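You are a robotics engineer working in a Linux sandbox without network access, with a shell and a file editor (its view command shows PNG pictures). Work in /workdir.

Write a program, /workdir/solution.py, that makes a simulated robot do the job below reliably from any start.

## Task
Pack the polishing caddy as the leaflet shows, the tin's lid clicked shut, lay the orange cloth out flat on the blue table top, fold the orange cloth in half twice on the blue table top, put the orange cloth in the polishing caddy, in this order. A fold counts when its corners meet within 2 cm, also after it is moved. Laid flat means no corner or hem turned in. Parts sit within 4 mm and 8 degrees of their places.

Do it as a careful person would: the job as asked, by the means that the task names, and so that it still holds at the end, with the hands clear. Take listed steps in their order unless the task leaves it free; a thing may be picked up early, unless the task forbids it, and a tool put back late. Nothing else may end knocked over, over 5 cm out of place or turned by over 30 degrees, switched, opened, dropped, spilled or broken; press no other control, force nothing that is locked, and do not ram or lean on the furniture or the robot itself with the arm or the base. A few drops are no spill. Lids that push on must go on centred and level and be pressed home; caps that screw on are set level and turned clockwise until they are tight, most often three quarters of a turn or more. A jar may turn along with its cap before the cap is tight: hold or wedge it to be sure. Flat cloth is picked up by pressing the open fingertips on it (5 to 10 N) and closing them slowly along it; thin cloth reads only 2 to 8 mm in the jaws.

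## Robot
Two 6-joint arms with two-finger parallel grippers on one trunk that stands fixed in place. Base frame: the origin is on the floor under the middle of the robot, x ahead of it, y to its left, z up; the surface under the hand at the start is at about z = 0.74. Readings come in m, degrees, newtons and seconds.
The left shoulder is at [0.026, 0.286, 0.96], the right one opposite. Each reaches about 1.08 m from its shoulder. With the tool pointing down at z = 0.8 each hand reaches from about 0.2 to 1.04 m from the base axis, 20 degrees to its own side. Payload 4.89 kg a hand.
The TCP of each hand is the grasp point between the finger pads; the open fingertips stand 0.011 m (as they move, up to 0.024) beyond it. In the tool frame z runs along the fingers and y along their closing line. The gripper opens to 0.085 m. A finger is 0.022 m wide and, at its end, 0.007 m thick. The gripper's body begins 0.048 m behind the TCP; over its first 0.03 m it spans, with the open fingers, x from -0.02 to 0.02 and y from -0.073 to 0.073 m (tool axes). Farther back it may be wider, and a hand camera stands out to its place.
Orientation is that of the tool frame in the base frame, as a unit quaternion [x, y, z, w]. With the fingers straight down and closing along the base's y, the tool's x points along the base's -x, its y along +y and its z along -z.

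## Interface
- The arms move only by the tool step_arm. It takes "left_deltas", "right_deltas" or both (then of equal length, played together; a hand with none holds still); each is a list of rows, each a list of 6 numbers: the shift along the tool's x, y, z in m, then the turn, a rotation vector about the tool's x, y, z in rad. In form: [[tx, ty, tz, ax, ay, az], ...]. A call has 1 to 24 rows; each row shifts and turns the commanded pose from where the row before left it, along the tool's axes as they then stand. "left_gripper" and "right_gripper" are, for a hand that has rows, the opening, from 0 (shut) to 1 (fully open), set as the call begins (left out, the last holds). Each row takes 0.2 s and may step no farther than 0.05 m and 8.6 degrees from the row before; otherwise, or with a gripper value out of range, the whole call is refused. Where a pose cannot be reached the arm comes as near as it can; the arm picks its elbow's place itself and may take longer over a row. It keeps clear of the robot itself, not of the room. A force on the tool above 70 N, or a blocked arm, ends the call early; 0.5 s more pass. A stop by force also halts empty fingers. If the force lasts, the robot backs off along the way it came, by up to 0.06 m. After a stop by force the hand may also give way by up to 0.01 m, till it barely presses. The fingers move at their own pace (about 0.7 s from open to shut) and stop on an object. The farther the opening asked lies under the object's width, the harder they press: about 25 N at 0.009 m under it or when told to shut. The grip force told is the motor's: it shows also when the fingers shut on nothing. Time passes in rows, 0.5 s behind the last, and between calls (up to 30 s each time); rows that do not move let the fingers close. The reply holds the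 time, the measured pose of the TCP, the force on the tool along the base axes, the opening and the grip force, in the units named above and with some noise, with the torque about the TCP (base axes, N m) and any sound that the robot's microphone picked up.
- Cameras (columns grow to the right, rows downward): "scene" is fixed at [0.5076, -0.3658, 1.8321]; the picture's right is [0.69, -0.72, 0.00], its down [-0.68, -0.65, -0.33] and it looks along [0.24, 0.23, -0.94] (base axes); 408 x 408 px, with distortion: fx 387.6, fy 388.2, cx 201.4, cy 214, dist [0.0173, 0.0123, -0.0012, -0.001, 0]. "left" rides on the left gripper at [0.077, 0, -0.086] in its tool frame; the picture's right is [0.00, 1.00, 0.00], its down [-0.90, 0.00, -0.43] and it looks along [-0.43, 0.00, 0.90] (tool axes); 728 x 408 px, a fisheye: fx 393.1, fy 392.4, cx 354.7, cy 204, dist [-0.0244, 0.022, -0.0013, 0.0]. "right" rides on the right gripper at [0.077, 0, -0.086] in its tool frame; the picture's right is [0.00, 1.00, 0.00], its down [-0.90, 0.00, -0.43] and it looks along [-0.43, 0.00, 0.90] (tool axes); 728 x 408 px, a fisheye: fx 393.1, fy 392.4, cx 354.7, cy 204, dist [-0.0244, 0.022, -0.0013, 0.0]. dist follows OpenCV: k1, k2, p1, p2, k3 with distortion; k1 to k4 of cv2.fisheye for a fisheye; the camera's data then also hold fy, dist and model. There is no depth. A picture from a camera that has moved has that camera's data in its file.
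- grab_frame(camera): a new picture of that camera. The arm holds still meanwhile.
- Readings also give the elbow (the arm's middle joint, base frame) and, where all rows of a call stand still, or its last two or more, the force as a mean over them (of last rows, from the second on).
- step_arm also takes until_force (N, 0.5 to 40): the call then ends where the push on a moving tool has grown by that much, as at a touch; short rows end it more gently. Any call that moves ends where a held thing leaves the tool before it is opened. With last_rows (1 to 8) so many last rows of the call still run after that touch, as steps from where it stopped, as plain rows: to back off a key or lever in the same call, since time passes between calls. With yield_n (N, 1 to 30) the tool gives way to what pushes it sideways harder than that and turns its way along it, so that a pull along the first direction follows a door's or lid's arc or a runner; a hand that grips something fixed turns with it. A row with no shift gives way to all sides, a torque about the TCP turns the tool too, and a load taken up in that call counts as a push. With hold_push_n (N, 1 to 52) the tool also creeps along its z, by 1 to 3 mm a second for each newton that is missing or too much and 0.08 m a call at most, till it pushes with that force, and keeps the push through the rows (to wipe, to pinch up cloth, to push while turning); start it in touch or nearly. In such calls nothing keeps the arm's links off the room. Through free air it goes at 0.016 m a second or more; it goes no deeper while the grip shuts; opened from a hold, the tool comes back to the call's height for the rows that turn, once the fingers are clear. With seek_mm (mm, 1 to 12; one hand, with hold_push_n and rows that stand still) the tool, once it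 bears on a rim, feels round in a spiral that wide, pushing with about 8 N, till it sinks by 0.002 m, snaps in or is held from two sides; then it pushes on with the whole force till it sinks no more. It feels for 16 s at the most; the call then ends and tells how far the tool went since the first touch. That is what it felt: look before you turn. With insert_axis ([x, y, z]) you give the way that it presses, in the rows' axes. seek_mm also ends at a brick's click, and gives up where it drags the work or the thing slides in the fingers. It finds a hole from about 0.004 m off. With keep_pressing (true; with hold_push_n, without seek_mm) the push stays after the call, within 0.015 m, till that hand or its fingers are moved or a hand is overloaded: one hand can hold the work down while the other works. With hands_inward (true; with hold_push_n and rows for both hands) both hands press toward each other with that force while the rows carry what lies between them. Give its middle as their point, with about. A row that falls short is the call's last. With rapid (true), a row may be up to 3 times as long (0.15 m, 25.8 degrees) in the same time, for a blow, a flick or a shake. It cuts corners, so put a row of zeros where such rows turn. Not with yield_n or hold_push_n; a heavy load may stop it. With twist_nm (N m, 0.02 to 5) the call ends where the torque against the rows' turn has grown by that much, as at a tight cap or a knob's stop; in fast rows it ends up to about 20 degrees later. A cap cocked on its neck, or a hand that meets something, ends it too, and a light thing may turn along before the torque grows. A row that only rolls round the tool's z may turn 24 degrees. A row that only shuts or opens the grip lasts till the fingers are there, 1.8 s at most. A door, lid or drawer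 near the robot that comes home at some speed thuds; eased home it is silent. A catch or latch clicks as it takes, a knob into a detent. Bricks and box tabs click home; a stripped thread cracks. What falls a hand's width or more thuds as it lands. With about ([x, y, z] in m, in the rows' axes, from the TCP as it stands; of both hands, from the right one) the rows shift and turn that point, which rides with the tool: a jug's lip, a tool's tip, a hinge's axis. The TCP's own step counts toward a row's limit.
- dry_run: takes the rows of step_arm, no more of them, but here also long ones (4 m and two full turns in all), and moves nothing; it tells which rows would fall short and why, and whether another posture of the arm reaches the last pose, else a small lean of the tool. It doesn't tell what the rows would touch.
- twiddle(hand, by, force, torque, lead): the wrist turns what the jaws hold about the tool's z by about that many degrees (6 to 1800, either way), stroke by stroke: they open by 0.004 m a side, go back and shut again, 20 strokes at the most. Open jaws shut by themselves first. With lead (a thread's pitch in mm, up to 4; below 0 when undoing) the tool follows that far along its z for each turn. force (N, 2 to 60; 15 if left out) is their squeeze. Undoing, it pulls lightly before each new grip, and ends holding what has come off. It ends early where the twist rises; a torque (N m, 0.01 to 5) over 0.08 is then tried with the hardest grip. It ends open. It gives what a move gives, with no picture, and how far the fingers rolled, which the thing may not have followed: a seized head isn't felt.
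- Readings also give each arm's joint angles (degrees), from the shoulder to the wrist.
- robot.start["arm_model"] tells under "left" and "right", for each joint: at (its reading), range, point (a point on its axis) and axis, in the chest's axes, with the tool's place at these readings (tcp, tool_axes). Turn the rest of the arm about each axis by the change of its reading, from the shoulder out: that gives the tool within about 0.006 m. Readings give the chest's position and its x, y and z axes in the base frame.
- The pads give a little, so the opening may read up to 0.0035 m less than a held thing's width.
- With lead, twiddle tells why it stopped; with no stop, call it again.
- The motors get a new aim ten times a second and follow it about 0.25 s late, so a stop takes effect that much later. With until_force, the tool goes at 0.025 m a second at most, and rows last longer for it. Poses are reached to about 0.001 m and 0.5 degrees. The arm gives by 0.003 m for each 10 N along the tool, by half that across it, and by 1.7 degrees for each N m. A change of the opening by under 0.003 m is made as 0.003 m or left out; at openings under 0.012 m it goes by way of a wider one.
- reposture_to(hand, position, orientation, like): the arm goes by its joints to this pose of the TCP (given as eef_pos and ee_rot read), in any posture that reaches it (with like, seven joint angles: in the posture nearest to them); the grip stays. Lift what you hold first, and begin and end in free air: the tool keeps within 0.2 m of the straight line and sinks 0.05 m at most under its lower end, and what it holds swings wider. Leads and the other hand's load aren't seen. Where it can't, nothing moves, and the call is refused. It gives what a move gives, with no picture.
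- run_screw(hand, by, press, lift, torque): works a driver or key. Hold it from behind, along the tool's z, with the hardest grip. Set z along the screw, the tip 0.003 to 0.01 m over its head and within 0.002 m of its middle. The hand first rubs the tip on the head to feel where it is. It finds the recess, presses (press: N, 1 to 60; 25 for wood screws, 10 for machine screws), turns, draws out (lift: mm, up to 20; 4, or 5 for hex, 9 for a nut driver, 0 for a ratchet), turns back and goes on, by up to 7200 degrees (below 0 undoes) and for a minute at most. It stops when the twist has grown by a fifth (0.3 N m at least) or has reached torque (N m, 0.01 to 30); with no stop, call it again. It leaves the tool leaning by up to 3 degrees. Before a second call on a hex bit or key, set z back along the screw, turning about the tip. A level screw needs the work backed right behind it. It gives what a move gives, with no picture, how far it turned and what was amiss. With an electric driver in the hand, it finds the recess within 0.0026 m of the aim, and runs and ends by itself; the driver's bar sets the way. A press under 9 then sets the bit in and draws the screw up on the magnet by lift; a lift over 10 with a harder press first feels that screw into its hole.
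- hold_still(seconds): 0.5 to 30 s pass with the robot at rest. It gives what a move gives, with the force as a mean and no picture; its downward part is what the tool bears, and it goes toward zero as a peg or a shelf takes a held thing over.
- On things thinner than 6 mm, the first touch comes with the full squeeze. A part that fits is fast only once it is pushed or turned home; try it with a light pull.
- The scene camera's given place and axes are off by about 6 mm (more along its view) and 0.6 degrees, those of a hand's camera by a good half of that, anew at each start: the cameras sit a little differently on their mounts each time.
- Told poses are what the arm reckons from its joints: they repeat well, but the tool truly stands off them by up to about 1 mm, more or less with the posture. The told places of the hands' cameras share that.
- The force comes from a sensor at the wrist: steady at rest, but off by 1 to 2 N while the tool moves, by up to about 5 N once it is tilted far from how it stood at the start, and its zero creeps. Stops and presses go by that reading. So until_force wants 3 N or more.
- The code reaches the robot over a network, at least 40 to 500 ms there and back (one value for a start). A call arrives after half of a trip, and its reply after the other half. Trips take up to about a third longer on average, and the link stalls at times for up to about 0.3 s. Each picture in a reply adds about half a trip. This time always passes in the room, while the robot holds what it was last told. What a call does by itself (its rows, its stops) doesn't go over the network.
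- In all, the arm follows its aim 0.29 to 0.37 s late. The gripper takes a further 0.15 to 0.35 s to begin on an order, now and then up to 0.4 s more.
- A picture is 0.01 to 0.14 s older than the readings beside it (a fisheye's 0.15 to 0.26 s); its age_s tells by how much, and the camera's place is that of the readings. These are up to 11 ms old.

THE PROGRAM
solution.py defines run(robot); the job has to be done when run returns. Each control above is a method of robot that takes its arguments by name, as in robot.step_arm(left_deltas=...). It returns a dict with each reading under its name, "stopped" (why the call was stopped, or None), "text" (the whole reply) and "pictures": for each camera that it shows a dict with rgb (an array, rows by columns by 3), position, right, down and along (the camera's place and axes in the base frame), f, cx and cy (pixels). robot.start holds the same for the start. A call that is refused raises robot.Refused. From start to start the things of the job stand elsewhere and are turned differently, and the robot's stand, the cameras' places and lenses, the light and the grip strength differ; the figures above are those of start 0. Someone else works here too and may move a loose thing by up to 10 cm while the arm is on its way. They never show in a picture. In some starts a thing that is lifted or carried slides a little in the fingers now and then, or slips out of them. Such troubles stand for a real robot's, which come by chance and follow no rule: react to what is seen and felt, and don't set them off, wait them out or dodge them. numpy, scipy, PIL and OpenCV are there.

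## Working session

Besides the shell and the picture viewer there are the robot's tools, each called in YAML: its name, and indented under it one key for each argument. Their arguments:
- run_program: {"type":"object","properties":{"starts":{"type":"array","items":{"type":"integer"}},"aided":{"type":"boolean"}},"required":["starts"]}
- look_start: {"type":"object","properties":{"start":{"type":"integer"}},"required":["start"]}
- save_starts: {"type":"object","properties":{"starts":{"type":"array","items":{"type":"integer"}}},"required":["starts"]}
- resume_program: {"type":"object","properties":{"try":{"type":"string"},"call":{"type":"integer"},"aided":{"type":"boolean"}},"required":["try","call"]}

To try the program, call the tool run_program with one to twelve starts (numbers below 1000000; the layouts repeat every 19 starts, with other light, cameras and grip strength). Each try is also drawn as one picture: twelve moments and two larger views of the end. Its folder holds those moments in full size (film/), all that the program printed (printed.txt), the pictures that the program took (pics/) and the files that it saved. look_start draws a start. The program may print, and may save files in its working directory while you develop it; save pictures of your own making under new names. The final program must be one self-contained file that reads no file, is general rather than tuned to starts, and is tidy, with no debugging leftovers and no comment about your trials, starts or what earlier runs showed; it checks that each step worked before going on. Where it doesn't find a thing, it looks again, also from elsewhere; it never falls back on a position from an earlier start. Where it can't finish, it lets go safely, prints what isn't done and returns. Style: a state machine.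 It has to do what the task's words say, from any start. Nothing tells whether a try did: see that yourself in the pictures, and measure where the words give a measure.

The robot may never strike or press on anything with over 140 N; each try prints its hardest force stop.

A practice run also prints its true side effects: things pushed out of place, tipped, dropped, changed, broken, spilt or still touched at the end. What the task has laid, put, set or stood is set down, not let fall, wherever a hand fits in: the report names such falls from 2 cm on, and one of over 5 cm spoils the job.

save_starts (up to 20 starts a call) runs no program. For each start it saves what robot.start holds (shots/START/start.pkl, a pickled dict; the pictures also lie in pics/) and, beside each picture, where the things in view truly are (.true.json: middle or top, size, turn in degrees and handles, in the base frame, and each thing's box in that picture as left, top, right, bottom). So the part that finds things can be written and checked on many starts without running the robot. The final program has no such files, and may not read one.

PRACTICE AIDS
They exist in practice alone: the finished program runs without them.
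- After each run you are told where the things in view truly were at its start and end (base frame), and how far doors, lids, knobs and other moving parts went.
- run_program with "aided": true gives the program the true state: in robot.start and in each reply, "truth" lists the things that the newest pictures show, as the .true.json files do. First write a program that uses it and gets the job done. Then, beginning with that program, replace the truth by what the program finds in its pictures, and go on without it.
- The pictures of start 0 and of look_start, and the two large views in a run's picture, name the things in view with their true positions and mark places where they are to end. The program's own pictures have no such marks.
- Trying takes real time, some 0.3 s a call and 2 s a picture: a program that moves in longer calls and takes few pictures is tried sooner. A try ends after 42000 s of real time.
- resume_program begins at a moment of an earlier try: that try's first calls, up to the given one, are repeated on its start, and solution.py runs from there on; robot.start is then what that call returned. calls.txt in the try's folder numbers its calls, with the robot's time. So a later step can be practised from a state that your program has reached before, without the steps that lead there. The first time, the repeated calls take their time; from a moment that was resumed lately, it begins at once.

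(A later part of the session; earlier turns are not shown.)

View /workdir/tmp/m.png

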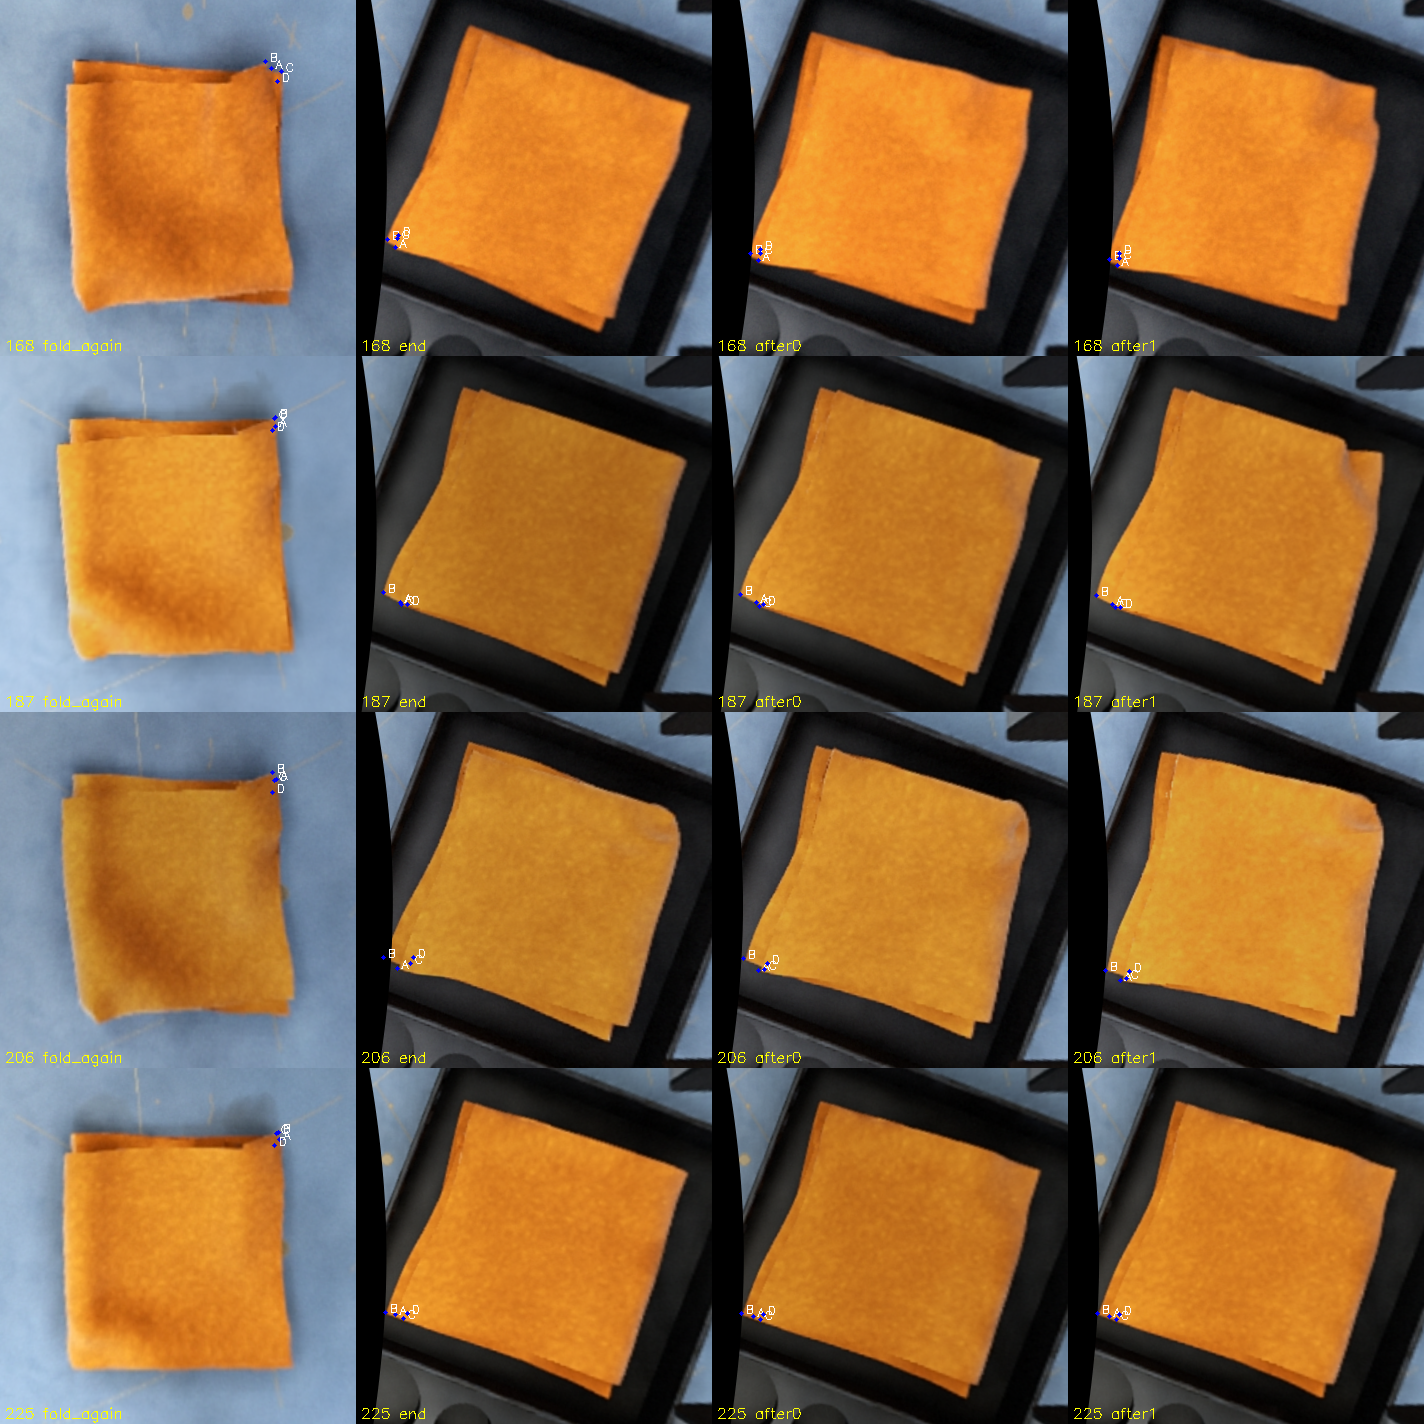

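```bash
cd /workdir; cat src/folding.py
```

```text
# ---------------------------------------------------------------- the cloth's shapes and the hands' paths

SHEET, STRIP, PACKET = range(3)   # the cloth after no, one and two folds
SIZES = {SHEET: (CLOTH, CLOTH, 0.016), STRIP: (CLOTH, CLOTH / 2, 0.028), PACKET: (CLOTH / 2, CLOTH / 2, 0.036)}
BEARING, TILT = 84, 55            # how a hand comes along the table's edge to what hangs over it
OFF_EDGE = 0.0175                 # how far before that edge its fingertips are
STRIP_OUT, CORNER_OUT = 0.024, 0.035    # how far the strip's end and the packet's open corner hang over that edge
STRIP_LENGTH = 0.319              # the strip is longer than the sheet, as the first fold draws it smooth
WIDEST_STRIP = 0.169              # a strip that is wider on average has hems that do not meet
FOUR_PLIES = 0.0036               # the least that the jaws read on the packet's four plies
BENDS = (58, 45, 30)              # how far the held corner is bent down: the farther, the smoother the packet hangs
Clamp = namedtuple("Clamp", "tip middle diagonal length roll")      # where and how the packet's open corner is held
Lay = namedtuple("Lay", "clamp angle bend first_tilt last_tilt")    # how the hand is turned to lay the packet in the tray


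def sides(corners):
    return np.roll(corners, -1, 0) - corners


def has_shape(cloth, shape):
    """Whether the outline is a rectangle of the size that the cloth has after that many folds."""
    length, width, slack = SIZES[shape]
    errors = np.r_[np.sort(norm(sides(cloth.corners))) - [width, width, length, length],
                   norm(cloth.corners[:2] - cloth.corners[2:]) - np.hypot(length, width)]
    return abs(errors).max() < slack and abs(cloth.area - length * width) < slack * (length + width)


def hems(corners):
    """The sides of an outline that look most like a whole hem: as long as one, and square at both ends."""
    runs = sides(corners)
    ways = runs / norm(runs)[:, None]
    slant = abs((ways * np.roll(ways, 1, 0)).sum(1))
    cost = abs(norm(runs) - CLOTH) / 0.03 + 3 * (slant + np.roll(slant, -1)) + 2 * (corners + runs / 2)[:, 0]
    return [(corners[k], corners[k] + runs[k]) for k in np.argsort(cost) if cost[k] < cost.min() + 1]


def strip_ends(corners):
    """The near end and the far end of the strip, each from right to left."""
    return [end[np.argsort(end[:, 1])] for end in np.split(corners[np.argsort(corners[:, 0])], 2)]


def lay_curve(length, drag, rest, count):
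    """How a hand lays down cloth that hangs this long: the share still to go, the distance from the end, the height."""
    return [(s, drag * s ** 3 + length * s ** 2, rest + (length + 0.004 - rest) * s) for s in np.linspace(1, 0, count)]


def slanted(tip, bearing, tilt, yaw):
    """The shut fingertips at tip, pointing along bearing and tilted that far from straight down."""
    return pose_at(tip, yaw, toward(bearing) * tilt, TIP)


def tip_of(pose):
    return placed(Z * TIP, pose)


def pointing(pose):
    return unit(flat(axes(pose)[:, 2]))


def parted(pose, opening):
    """The pose at which the lower fingertip, at this opening, stands where it does in the shut pose."""
    _, line, along = axes(pose).T
    return shifted(pose, line * np.sign(line[2]) * opening / 2 + along * (TIP - tip_reach(opening)))


def dipped(poses, opening, back=0.0):
    """Open hands with the upper finger just over the cloth, the lower one far under it, and this far back from it."""
    dip = opening * np.sin(np.radians(TILT)) - 0.024
    return {h: shifted(parted(pose, opening), -Z * dip - pointing(pose) * back) for h, pose in poses.items()}


def page_turn(edge, near, far, last_tilt):
    """Waypoints on which both hands carry the strip's overhanging end over to its far end."""
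    along, waypoints = unit((far - near).sum(0)), [{} for _ in range(25)]
    across = np.cross(Z, along)
    for hand, side, corner, goal, height in zip(("right", "left"), (1, -1), near, far, (0.105, 0.12)):
        start = np.array([edge - OFF_EDGE, corner[1] + side * 0.018, TABLE + 0.008])
        beyond, inset = (start - goal) @ along + CLOTH + 0.013 - 0.0035 * side, (start - corner) @ across - 0.004 * (side > 0)
        end = at(goal - along * beyond + across * inset, TABLE + 0.014)
        for waypoint, t in zip(waypoints, np.linspace(0, 1, len(waypoints))):
            bearing = side * (BEARING + (180 - 2 * BEARING) * t)
            share = 0.25 * (1 - np.cos(np.pi * t)) + 0.5 * t
            rise = np.interp(share, [0, 0.1, 0.25, 0.5, 0.65, 0.8, 0.92, 1], [0, 0.3, 0.6, 1, 0.865, 0.62, 0.335, 0])
            tip = start + (end - start) * share + (Z * height + across * side * 0.002) * rise
            waypoint[hand] = slanted(tip, bearing, TILT + (last_tilt - TILT) * t, bearing + 90 - side * 180 * t)
    return waypoints


def dangling(clamp, tip, angle, bend, tilt):
    """The waypoint of the hand that holds the packet's corner, turned by angle and bent down along the diagonal."""
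    yaw, angle = BEARING + clamp.roll, angle - bend / 4
    frame = turn(angle) @ spin(np.cross(Z, clamp.diagonal) * bend) @ axes(slanted(tip, BEARING, tilt, yaw))
    return {"right": pose_of(tip, frame, yaw + angle, TIP)}


class Pinches:
    """Two pinches on the cloth that move as if they sat on one bar."""

    def __init__(self, poses):
        self.middle = at(np.mean([tip_of(pose) for pose in poses.values()], 0), TABLE + 0.002)
        self.places = {h: (flat(tip_of(pose) - self.middle), pose[3]) for h, pose in poses.items()}

    def at(self, middle, angle=0.0, lean=(0.0, 0.0), left_lean=None):
        leans = {"right": lean, "left": lean if left_lean is None else left_lean}
        return {h: pose_at(middle + turn(angle) @ place, yaw + angle, leans[h], TIP) for h, (place, yaw) in self.places.items()}


# ---------------------------------------------------------------- folding

class Folding(Worker):
    """The steps that lay the cloth flat, fold it twice and put it in the tray."""

    def __init__(self, robot):
        super().__init__(robot)
        self.shape = None         # the shape that the cloth was last given
        self.open_corner = None   # where the packet's four free corners lie
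        self.clamp = self.hang = None       # how the packet is held, and the angle, bend and tilt at which it hangs
        self.spreads, self.bite = 0, 0.022

    # -------- planning

    def roomiest(self, options, waypoints_of, opening, *but, enough=0.012):
        """The first option whose waypoints have room to spare, or else the one with the most room."""
        best = (-np.inf, None)
        for option in options:
            room = self.margin(waypoints_of(option), opening, *but)
            if room > enough:
                return option
            best = max(best, (room, option), key=lambda pair: pair[0])
        if best[0] < -0.01:
            raise Trouble("there is no room to handle the cloth")
        return best[1]

    def leftmost(self, farthest):
        """The y up to which other things take up the table, as far out as this x."""
        posts = self.scene.posts("cloth")
        posts = posts[posts[:, 0] < farthest]
        return np.max(posts[:, 1] + posts[:, 2], initial=-0.5)

    def lay_path(self, clamp, angle, bend, first_tilt, last_tilt):
        """Waypoints that lay the hanging packet along a diagonal of the tray; the last one is clear of it."""
        way = turn(angle) @ clamp.diagonal
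        end = on_caddy(self.scene.caddy, [0, TRAY, TABLE]) + turn(angle) @ flat(clamp.tip - clamp.middle) + way * 0.006
        curve = [(min(1.0, s / 0.45), clamp.length * s ** 1.5 + np.interp(s, [0.2, 0.65], [0, 0.03]), 0.022 + (clamp.length - 0.018) * s)
                 for s in np.linspace(1, 0, 15)]
        return [dangling(clamp, end + way * ahead + Z * height, angle, bend * share, last_tilt + (first_tilt - last_tilt) * share)
                for share, ahead, height in curve + [(0.0, -self.bite - 0.014, 0.034)]]

    def plan_lay(self, clamps):
        """Of the ways to hold the packet and the tray's four corners, the handiest; it should not hang by the bottles."""
        def cost(lay):
            way = wrap(heading(lay.clamp.diagonal) + lay.angle - self.scene.caddy[2] - 45)
            return (abs(lay.angle + 70) + 4 * abs(wrap(way, 90)) + 200 * (abs(way) < 45)
                    - 6 * lay.bend - 5 * lay.last_tilt + 20 * (lay.clamp.roll > 0))

        ways = np.add.outer(np.arange(45, 360, 90), (0, 8, -8)).ravel()
        angles = wrap(self.scene.caddy[2] + ways - heading(clamps[0].diagonal) + 70) - 70
        lays = [Lay(*option, *tilts) for *option, tilts in product(clamps, angles, BENDS, ((55, 40), (45, 25), (40, 12)))]
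        return self.roomiest(sorted(lays, key=cost), lambda lay: self.lay_path(*lay)[::3], 0.022, "caddy", enough=0.006)

    # -------- handling

    def pinch(self, points, line, yaw, opening, force):
        """Presses both hands' open fingertips on the cloth, shuts them along the line and lifts a little."""
        arms, yaw = self.arms, yaw + wrap(heading(line) - 90 - yaw, 180)
        poses = {h: pose_at(at(point, TABLE + 0.005), yaw, back=tip_reach(opening)) for h, point in points.items()}
        self.hop({h: shifted(pose, Z * 0.02) for h, pose in poses.items()}, opening)
        arms.rest()
        zero = np.mean([arms.force(h)[2] for h in HANDS])
        arms.go({h: shifted(pose, flat(arms.aim[h] - arms.measured(h))) for h, pose in poses.items()}, step=0.01)
        arms.stay(HANDS, 4, hold_push_n=force + float(np.clip(zero, -2, 2)))
        arms.nudge(HANDS, Z * (TIP - tip_reach(opening)) / 2, grip=0)
        arms.stay(HANDS, 2)
        pinches = Pinches({h: np.r_[arms.measured(h)[:3], poses[h][3:]] for h in HANDS})
        arms.nudge(HANDS, Z * 0.03, step=0.015)
        arms.rest()
        self.check_hold(*HANDS)
        return pinches

    def hem_middles(self, ends, yaw):
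        """Each hand looks at a hem from over its middle, where the errors at its two ends cancel."""
        self.hop({h: overlook(pair.mean(0), 0.32, yaw) for h, pair in ends.items()}, 0.04)
        middles = {}
        for hand, pair in ends.items():
            cloth = find_cloth([self.look(hand)], pair.mean(0))
            seen = cloth and np.array([cloth.exact[np.argmin(norm(cloth.exact - end))] for end in pair])
            if cloth is None or norm(seen - pair).max() > 0.02:
                raise Trouble("the cloth is not where it was")
            middles[hand] = seen.mean(0)
        return middles

    def check_hold(self, *hands):
        if min(self.arms.width(h) for h in hands) < 0.001:
            raise Trouble("the fingers did not get the cloth")

    def release(self, inward, away):
        """Opens the pinches toward the cloth, so that the outer fingers stay where they are, and backs away."""
        arms = self.arms
        lines = {h: axes(arms.aim[h])[:, 1] * np.sign(axes(arms.aim[h])[:, 1] @ inward) for h in HANDS}
        arms.move(*[{h: shifted(arms.aim[h], lines[h] * 0.005 * k) for h in HANDS} for k in (1, 2, 3, 3, 3)], grip=0.03)
        arms.go(*[{h: shifted(arms.aim[h], Z * up - inward * out) for h in HANDS}
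                  for out, up in ((away, 0.02), (away + 0.01, 0.06))], step=0.015)
        arms.go({h: raised(arms.aim[h], CRUISE) for h in HANDS})

    def slide(self, poses, opening, **options):
        """Presses the left fingertips lightly on the cloth at the first pose and takes it along through the others."""
        arms = self.arms
        self.hop({"left": shifted(poses[0], Z * 0.025)}, opening)
        arms.go({"left": shifted(poses[0], Z * 0.012)})
        arms.rest()
        push = float(max(1.0, 4 + arms.force("left")[2]))
        arms.move({"left": shifted(poses[0], -Z * 0.006)}, until_force=3, step=0.004)
        arms.stay(["left"], 2, hold_push_n=push)
        level = arms.aim["left"][2] - poses[0][2]
        arms.go(*[{"left": shifted(pose, Z * level)} for pose in poses[1:] + poses[-1:]], hold_push_n=push, **options)
        arms.nudge(["left"], Z * 0.06, step=0.02)

    def clamp_overhang(self, poses, opening, back):
        """Slips the lower fingers under cloth that hangs over the table's edge, lifts it and shuts the upper ones on it."""
        arms = self.arms
        self.hop(dipped(poses, opening, back), opening)
        arms.go(dipped(poses, opening), step=0.012)
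        arms.go({h: parted(pose, opening) for h, pose in poses.items()}, step=0.008)
        for width in (0.042, 0.026, 0.013, 0.0):
            closer = {h: parted(pose, max(width, 0.003)) for h, pose in poses.items()}
            if not arms.move(closer, grip=width):
                arms.go(closer, grip=width)
        arms.stay(poses, 2)
        self.check_hold(*poses)

    def unclamp(self, hands, opening):
        self.arms.move(*[{h: parted(self.arms.aim[h], opening) for h in hands}] * 2, grip=opening)

    # -------- states

    def inspect_cloth(self, middle=None, height=0.46, yaw=0):
        """Looks at the cloth and names the step that its shape and place call for."""
        scene = self.scene
        cloth = self.view_cloth(scene.cloth.corners.mean(0) if middle is None else middle, height, yaw)
        if scene.in_tray(cloth.corners.mean(0), 0.0):
            return "check_all"
        if has_shape(cloth, SHEET):
            self.shape = SHEET
            return "fold_once"
        if self.shape is None or not has_shape(cloth, self.shape):
            return "spread"
        if self.shape == STRIP:
            if cloth.area > WIDEST_STRIP * CLOTH:
                return "spread"
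            near, far = strip_ends(cloth.corners)
            overhang, askew = scene.edge + STRIP_LENGTH - far[:, 0].mean(), heading((far - near).sum(0))
            return "fold_again" if abs(overhang - STRIP_OUT) < 0.007 and abs(askew) < 4 else "pull_strip"
        self.open_corner = cloth.corners[np.argmin(norm(cloth.corners - self.open_corner))]
        askew = wrap(heading(self.open_corner - cloth.corners.mean(0)) + 150)
        return "take_packet" if abs(scene.edge - CORNER_OUT - self.open_corner[0]) < 0.007 and abs(askew) < 22 else "swing_packet"

    def spread(self):
        """Takes both ends of a hem, lets the cloth hang from them and lays it out, far side first."""
        arms, scene, choices = self.arms, self.scene, hems(self.scene.cloth.exact)
        if self.spreads >= 5:
            return None
        if self.shape == STRIP:
            choices = [min(choices, key=lambda hem: hem[0][1] + hem[1][1])]
        hem, self.shape = choices[self.spreads % len(choices)], None
        self.spreads += 1
        inward = np.cross(Z, unit(hem[1] - hem[0]))
        right, left = sorted(hem, key=lambda corner: corner[1] + 0.2 * corner[0])
        along, length = unit(left - right), CLOTH - 0.036
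        points = {"right": right + along * 0.0165 + inward * 0.0135, "left": left - along * 0.0165 + inward * 0.0145}
        pinches, angle = self.pinch(points, inward, 0, 0.04, 6), wrap(90 - heading(along))
        x = max(scene.edge + 0.03, 0.45) + 0.032
        end = np.array([x, max(0.08, self.leftmost(x + 0.34) + 0.2), TABLE])
        up = at(np.minimum(pinches.middle + inward * 0.07, [0.66, 1, 1]), TABLE + 0.27)
        hang = end + (X + Z) * (length + 0.03)
        arms.go(*[pinches.at(up + (hang - up) * t, angle * (0.15 + 0.85 * t), X * 28 * t) for t in np.linspace(0, 1, 13)], step=0.03)
        self.check_hold(*HANDS)
        arms.go(*[pinches.at(end + X * ahead + Z * height, angle, X * 28)
                  for _, ahead, height in lay_curve(length, 0.03, 0.008, 18)], step=0.035)
        self.release(X, 0.03)
        return self.inspect_cloth(end + X * 0.13)

    def fold_once(self):
        """Lifts the cloth by its middle line, so that the halves hang together, and lays it down as a strip."""
        arms, scene, corners = self.arms, self.scene, self.scene.cloth.exact
        a, b, c, d = np.roll(corners, -np.argmin(corners @ (X + Y)), 0)
        along, length = unit(c + d - a - b), CLOTH / 2 - 0.025
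        across, middles = np.cross(along, Z), self.hem_middles({"right": np.array([a, b]), "left": np.array([c, d])}, heading(along))
        points = {"right": middles["right"] + along * 0.017 - across * 0.004, "left": middles["left"] - along * 0.017 - across * 0.0054}
        pinches, angle = self.pinch(points, across, 90, 0.05, 8), -heading(along)
        x = max(scene.edge + 0.03, 0.40) + 0.16
        end = np.array([x, max(0.04, self.leftmost(x + 0.2) + 0.13) - 0.042 + length, TABLE])
        arms.go(pinches.at(pinches.middle + Z * (length + 0.04)), step=0.025)
        arms.go(pinches.at(end - Y * (length + 0.06) + Z * (length + 0.035), angle, -Y * 16), step=0.025)
        arms.rest()
        self.check_hold(*HANDS)
        arms.go(*[pinches.at(end - Y * ahead + Z * height, angle, -Y * (33 - 17 * share), -Y * (55 - 39 * share))
                  for share, ahead, height in lay_curve(length, 0.04, 0.012, 14)], step=0.025)
        self.release(-Y, 0.01)
        self.shape = STRIP
        return self.inspect_cloth(end - Y * 0.06, 0.34, 90)

    def pull_strip(self):
        """Slides the strip till its near end hangs over the table's edge, where both hands have room."""
        edge, (near, far) = self.scene.edge, strip_ends(self.scene.cloth.corners)
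        along = unit((far - near).sum(0))

        def turning(lane):
            return page_turn(edge, *strip_ends(rectangle(0, CLOTH, lane, lane + CLOTH / 2, TABLE) + X * (edge - STRIP_OUT)), 50)[::2]

        lane = self.roomiest(max(0.13, 0.56 - edge) + np.arange(0, 0.121, 0.02), turning, 0.018)
        goal = np.array([edge - STRIP_OUT + 0.15, lane + CLOTH / 4, TABLE + 0.003])
        self.slide([pose_at(at(far.mean(0) - along * (STRIP_LENGTH - 0.15), goal[2]), heading(along), back=tip_reach(FULL)),
                    pose_at(goal, back=tip_reach(FULL))], FULL, step=0.012)
        return self.inspect_cloth(goal, 0.34, 90)

    def fold_again(self):
        """Clamps both plies of the overhanging end from either side and turns it over like a page."""
        arms, edge, (near, far) = self.arms, self.scene.edge, strip_ends(self.scene.cloth.exact)
        tilt = self.roomiest((50, 45, 40), lambda tilt: page_turn(edge, near, far, tilt)[::2], 0.018)
        first, *rest = page_turn(edge, near, far, tilt)
        self.clamp_overhang(first, 0.076, 0.05)
        arms.go(*rest, angle=8.5)
        self.unclamp(HANDS, 0.018)
        arms.go({h: shifted(arms.aim[h], -pointing(arms.aim[h]) * 0.042) for h in HANDS}, step=0.012)
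        arms.nudge(HANDS, Z * 0.09)
        self.shape, self.open_corner = PACKET, far[0]
        return self.inspect_cloth(far.mean(0) - X * CLOTH / 4, 0.34, 90)

    def swing_packet(self):
        """With one fingertip, turns the packet and brings its open corner over the table's edge."""
        edge, corner = self.scene.edge, self.open_corner
        out = unit(corner - self.scene.cloth.corners.mean(0))
        angle, pivot = wrap(-150 - heading(out)), corner - out * 0.15
        finger = at(corner - out * max(0.052, 1.2 * (edge + 0.01 - corner[0])), TABLE + 0.005)
        turned = pivot + turn(angle) @ (corner - pivot)
        shift = X * (edge - CORNER_OUT - turned[0]) + Y * max(0.0, max(0.15, 0.58 - edge) - turned[1])
        yaw = wrap(heading(out) + 90 + angle / 2, 180) - angle / 2
        self.slide([pose_at(pivot + turn(angle * t) @ (finger - pivot) + shift * t ** 3, yaw + angle * t, back=TIP)
                    for t in np.linspace(0, 1, 19)], 0.0, angle=8.5)
        self.open_corner = turned + shift
        return self.inspect_cloth(self.open_corner - toward(-150) * 0.11, 0.34, 0)

    def take_packet(self):
        """Clamps all four free corners at once, deeper if the jaws read too thin for that, and lifts the packet by them."""
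        arms, corner = self.arms, self.open_corner
        diagonal = unit(self.scene.cloth.corners.mean(0) - corner)
        tip, middle = np.array([self.scene.edge - OFF_EDGE, corner[1] + self.bite, TABLE + 0.006]), corner + diagonal * 0.111
        length = (middle - tip) @ diagonal + 0.111
        clamp, _, bend, _, _ = self.plan_lay([Clamp(tip, middle, diagonal, length, roll) for roll in (-90, 90)])
        tilt = self.roomiest((55, 50, 45), lambda tilt: [dipped(dangling(clamp, tip, 0, 0, tilt), 0.068, 0.055)], 0.068)
        self.park("left")
        poses = dangling(clamp, tip, 0, 0, tilt)
        self.clamp_overhang(poses, 0.068, 0.031 + self.bite)
        if arms.width("right") < FOUR_PLIES and self.bite < 0.035:
            self.unclamp(["right"], 0.068)
            arms.go(dipped(poses, 0.068), dipped(poses, 0.068, 0.031 + self.bite), step=0.012)
            self.bite += 0.008
            return self.inspect_cloth(middle, 0.34, 0)
        self.clamp, self.hang, level = clamp, np.array([-10, bend, TILT]), np.array([0, 0, tilt])
        arms.go(*[dangling(clamp, tip + diagonal * length * 0.85 * t ** 1.4 + Z * (length + 0.05) * t,
                           *(level + (self.hang - level) * min(1.0, t / 0.4))) for t in np.linspace(0, 1, 14)[1:]])
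        self.check_hold("right")
        return "carry_packet"

    def carry_packet(self):
        """Carries the packet over the tray; the other hand then looks whether the caddy is still there."""
        arms, scene, clamp = self.arms, self.scene, self.clamp
        lay, z = self.plan_lay([clamp]), TABLE + clamp.length + 0.13
        hang = np.array([lay.angle, lay.bend, lay.first_tilt])
        start, end = at(tip_of(arms.aim["right"]), z), at(tip_of(self.lay_path(*lay)[0]["right"]), z)
        middle = np.minimum((start + end) / 2, [0.68, 1, 2])
        way = [dangling(clamp, (1 - t) ** 2 * start + 2 * t * (1 - t) * middle + t * t * (end + unit(middle - end) * 0.03),
                        *(self.hang + (hang - self.hang) * t)) for t in np.linspace(0, 1, 12)]
        arms.go(*[{"right": arms.reach["right"].nearest(waypoint["right"])} for waypoint in way])
        self.hang, before = hang, scene.caddy
        for yaw in (-90, -60):
            self.hop({"left": overlook(before, 0.55, yaw, 35)})
            view = self.look("left")
            view.hide(placed(hand_points(0.0), arms.aim["right"]))
            view.hide_colour("cloth")
            if scene.update_caddy([view]):
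                break
        self.park("left")
        return "lay_packet" if norm((scene.caddy - before) * [1, 1, 0.002]) < 0.012 else "carry_packet"

    def lay_packet(self):
        """Lays the packet in the tray, and draws the lower finger out along the diagonal."""
        arms, lay = self.arms, self.plan_lay([self.clamp])
        if abs(lay.angle - self.hang[0]) > 20:
            return "carry_packet"
        first, *rest, out = self.lay_path(*lay)
        arms.go({"right": arms.reach["right"].nearest(shifted(first["right"], Z * 0.035))})
        arms.rest()
        self.check_hold("right")
        arms.go(first, *rest, step=0.025)
        self.unclamp(["right"], 0.022)
        pose = parted(out["right"], 0.022)
        arms.go({"right": pose}, step=0.008)
        arms.go({"right": arms.reach["right"].nearest(np.r_[pose[:3] + Z * 0.08, pose[3], pose[4:] * 0.6])}, step=0.02)
        return "check_all"
```

```bash
cd /workdir; cat an24.py
```

```text
"""corner offsets in the packet's own axes (u: toward the hem end, v: toward the spine), per stage"""
import sys,re,glob,numpy as np,pickle
for run in sys.argv[1:]:
  for d in sorted(glob.glob(f'runs/{run}_start*'),key=lambda s:int(s.split('start')[1])):
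    out=[]
    for tag in ('fold_again','swing_packet','end','check_all'):
        P=sorted(glob.glob(f'{d}/p*_{tag}_*.pkl'),key=lambda s:int(re.search(r'/p(\d+)_',s)[1]))
        if not P: continue
        c=pickle.load(open(P[-1],'rb'))['all']['orange cloth']; C=np.array(c['own_corners']); w=C[:,:2].mean(0)-c['centre'][:2]; a=np.arctan2(w[1],w[0])+np.pi/4
        R=np.array([[np.cos(a),-np.sin(a)],[np.sin(a),np.cos(a)]]); q=(C[:,:2]-C[3,:2])@R*1000
        out.append(f"{tag[:5]} "+' '.join(f'{n}{x:+3.0f},{y:+3.0f}' for n,(x,y) in zip('ABC',q))+f" g{1000*max(np.linalg.norm(a-b) for a in C for b in C):3.0f}")
    print(d[5:].ljust(13),' | '.join(out))
```

```bash
cd /workdir; python3 an24.py 043 041 036 034
```

```text
043_start16   fold_ A -1, -7 B -2,-13 C +1,-10 g 14 | swing A -2, -7 B -3,-14 C +1,-10 g 14 | end A -6, -1 B -3, -5 C +1, -0 g  8
043_start35   fold_ A+10, -4 B+15, -6 C +1, -7 g 16 | swing A +9, -4 B+15, -5 C +1, -7 g 16 | end A +6, +0 B+14, -3 C +0, -2 g 14
043_start54   fold_ A+10, -4 B +9, -5 C +3, -7 g 11 | swing A+20, -2 B+20, +3 C +1, -6 g 22 | end A+19, +4 B+21, +3 C +3, -1 g 21
043_start73   fold_ A -1, -5 B -0,-13 C +2,-10 g 13 | swing A -3, -6 B -0,-12 C +2, -9 g 12 | end A -5, +1 B +0, -3 C +3, -1 g  9
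043_start92   fold_ A+15, +1 B+15, -2 C +3, -6 g 15 | swing A+14, +1 B+15, -1 C +4, -5 g 15 | end A+11, +6 B+14, +6 C +4, +2 g 16
043_start111  fold_ A -3, -8 B -7,-15 C +3, -8 g 18 | swing A +5, -9 B+11, -8 C +3, -7 g 14 | end A +2, -6 B +9, -6 C +2, -1 g 12
043_start130  fold_ A -1, -4 B -1, -9 C +3, -9 g 10 | swing A -1, -4 B -1, -8 C +3, -8 g  9 | end A -3, +5 B -2, +5 C +2, +1 g  8
043_start149  fold_ A +7, +1 B +5, -5 C +3, -8 g 10 | swing A +6, +1 B +4, -5 C +1, -7 g 10 | end A +3, +7 B +5, +5 C +1, +2 g  9
043_start168  fold_ A +9, -2 B +8, -7 C +4, -7 g 12 | swing A+19, +0 B+20, -0 C +3, -7 g 22 | end A+18, +2 B+21, -1 C +3, -1 g 21
043_start187  fold_ A +2, -3 B +4, -7 C -1,-10 g 10 | swing A +1, -4 B +3, -7 C -1,-10 g 10 | end A -0, +4 B +5, +5 C -1, -1 g  8
043_start206  fold_ A -4, -8 B -8,-15 C +3, -9 g 19 | swing A +5, -9 B +8,-12 C +3, -8 g 14 | end A +0, -7 B +7, -6 C +1, -3 g 10
043_start225  fold_ A +3, -3 B +2, -8 C +2,-10 g 10 | swing A +3, -3 B +1, -7 C +2,-10 g 10 | end A -1, +4 B +2, +4 C +1, -0 g  7
041_start16   fold_ A -9, -8 B-12,-13 C +3, -8 g 17 | swing A -9,-11 B-10,-13 C +3, -8 g 16 | end A-16, -4 B-17, -7 C -1, +0 g 19
041_start35   fold_ A -2, -7 B -2, -9 C +2, -7 g 10 | swing A -2, -9 B -1, -9 C +2, -7 g 10 | end A-12, -5 B -7, -4 C -7, -3 g 14
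041_start54   fold_ A+11, -4 B+14, -4 C +3, -8 g 15 | swing A+10, -4 B+13, -4 C +1, -8 g 14 | end A +9, -3 B+13, -2 C -0, -8 g 15
041_start73   fold_ A +2, -1 B +1, -9 C +5, -9 g 10 | swing A +1, -2 B +1, -8 C +4, -7 g  9 | end A -4,+12 B +0, +8 C +7, +5 g 14
041_start92   fold_ A+10, -3 B +7, -7 C +3, -7 g 12 | swing A +9, -1 B +7, -6 C +3, -5 g 10 | end A +4, +6 B +0, +0 C +1, +0 g  8
041_start111  fold_ A +7, -1 B +6, -4 C +4, -9 g 10 | swing A +7, -1 B +7, -4 C +4, -8 g  9 | end A +6,+15 B +7,+13 C +4, +3 g 17
041_start130  fold_ A -7, -9 B -1,-13 C +1,-10 g 19 | swing A -8,-12 B -0,-12 C +0,-10 g 14 | end A-26,-31 B-11,-15 C-14, -6 g 46
041_start149  fold_ A +2, -1 B +0, -6 C +3, -8 g  8 | swing A +1, -2 B +1, -6 C +3, -8 g  8 | end A-82,-51 B-67,-40 C-69,-31 g 97
041_start168  fold_ A +1, -1 B +0, -4 C +2, -8 g  8 | swing A +1, -2 B +2, -4 C +2, -8 g  9 | end A -3,+13 B -0,+15 C -1, +5 g 15
041_start187  fold_ A -5, -3 B -5,-10 C +2, -7 g 11 | swing A -5, -4 B -5,-10 C +3, -8 g 12 | end A-49,-45 B-20,-18 C-25,-16 g 70
041_start206  fold_ A+18, +3 B+14, -0 C+14,+12 g 19 | swing A+17, -0 B+13, -0 C+13,+11 g 18 | end A -2,+28 B +3,+35 C +8,+31 g 35
041_start225  fold_ A -1, -8 B -3,-11 C +3, -8 g 13 | swing A +8, -7 B+11, -7 C +4, -7 g 13 | end A-95,-18 B -3,+24 C +0, -3 g103
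036_start16   
036_start35   fold_ A -6, -3 B -6, -8 C +2, -8 g 11 | swing A -6, -4 B -5, -8 C +2, -8 g 12 | end A -1, -1 B +4, -2 C +8, -5 g 11
036_start54   fold_ A+12, -6 B+11,-13 C +3, -8 g 17 | swing A+12, -6 B+12,-12 C +3, -8 g 18 | end A -2,-25 B +6,-21 C +1, -8 g 28
036_start73   fold_ A -4, +1 B -4, -4 C +3, -6 g 10 | swing A -4, +0 B -3, -4 C +2, -6 g 11 | end A -8,-15 B -0, -9 C +3,-11 g 17
036_start92   fold_ A +7, -5 B -1,-11 C +4, -9 g 16 | swing A-26,-29 B -7,-15 C +3, -6 g 41 | end A-23,-26 B-13, -9 C +0, -3 g 35
036_start111  fold_ A-10,-12 B-107,+113 C+27,+44 g158 | swing A -5,-13 B-102,+116 C+28,+43 g162
036_start130  fold_ A -1, +4 B -1, +6 C +1, -9 g 19 | swing A +8, +3 B+12, +2 C -0, -8 g 23 | end A +2,-10 B -3,-19 C +3, -1 g 22
036_start149  fold_ A+19, -8 B +7,-10 C +3, -7 g 21 | swing A+23, -4 B+13, -7 C +1, -7 g 27 | end A-187,-204 B-168,-207 C+12,+38 g313
036_start168  fold_ A +6, -4 B +7, -8 C +1, -9 g 12 | swing A+11, -3 B+21, -0 C +1, -8 g 22 | end A -4, -6 B +6, -6 C-10, -8 g 16
036_start187  fold_ A +4, -3 B +5,-10 C +3, -8 g 13 | swing A+10, -4 B+25, -3 C +4, -7 g 26 | end A +2, -5 B+19, -2 C +1, -4 g 19
036_start206  fold_ A +4, -6 B +2,-11 C +3,-11 g 12 | swing A+15, -5 B+21, -3 C +2, -9 g 22 | end A -4,-39 B +0,-37 C +5, -8 g 39
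036_start225  fold_ A +5, -2 B-20,+25 C+18,+36 g 44 | swing A+11, +6 B-19,+11 C+21,+28 g 47 | end A +0,-19 B-27,+15 C-36,-11 g 44
034_start94   fold_ A -4, +4 B -2, -2 C +3, -8 g 34 | swing A +2, -4 B +5, -3 C +3, -8 g 13 | check A -8, +3 B -5, +2 C -7, -4 g  9
034_start96   fold_ A +2, -5 B +4, -5 C +2, -8 g  8 | swing A +2, -6 B +4, -5 C +2, -8 g  8 | check A -0, +2 B +1, +0 C -2, -5 g  8
034_start101  fold_ A +1, -2 B +3, -5 C +3, -9 g  9 | swing A +1, -3 B +3, -5 C +3, -9 g  9 | check A +2, -3 B +5, -3 C +3, -8 g  8
034_start103  fold_ A +3, +6 B +4, +2 C +2, -7 g 13 | swing A +3, +5 B +4, +2 C +3, -6 g 12 | check A +3,+12 B +6, +9 C +4, -1 g 14
034_start104  fold_ A +3, -3 B +2, -8 C +4, -8 g  9 | swing A +4, -2 B +2, -7 C +4, -6 g  8 | check A +3, -2 B +3, -4 C +3, -7 g  7
034_start105  fold_ A -3, -3 B +0, -6 C +4, -9 g 10 | swing A -2, -4 B +1, -6 C +4, -9 g 10 | check A -7, +6 B -0, +5 C +4, -0 g 13
034_start107  fold_ A -0, +1 B +0, -1 C +3, -8 g 10 | swing A +0, +0 B +0, -1 C +2, -7 g 11 | check A-11, +2 B -6, +2 C +1, -2 g 13
034_start108  fold_ A +5, +2 B +4, +3 C +4, -7 g 10 | swing A +4, +1 B +3, +3 C +3, -8 g 11 | check A +7, +8 B +8,+13 C +4, -1 g 15
034_start110  fold_ A +0, +3 B +1, +0 C +2, -9 g 12 | swing A +0, +3 B +1, +0 C +2, -9 g 14 | check A -6, +8 B -3, +7 C +3, -3 g 14
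034_start112  fold_ A -6, -2 B +1, -6 C +4, -8 g 22 | swing A -4, -5 B +3, -8 C +5, -8 g 16 | check A -2, -6 B +5, -4 C +5, -7 g  9
034_start116  fold_ A +6, +3 B +5, -0 C +2, -8 g 12 | swing A +6, +3 B +5, -0 C +2, -7 g 11 | check A+11,+12 B+10, +9 C +7, -1 g 16
034_start117  fold_ A -3, -5 B +1, -6 C +4, -8 g 11 | swing A -5, -6 B +1, -6 C +3, -7 g 10 | check A -1, +5 B +7, +6 C +7, +1 g 10
```

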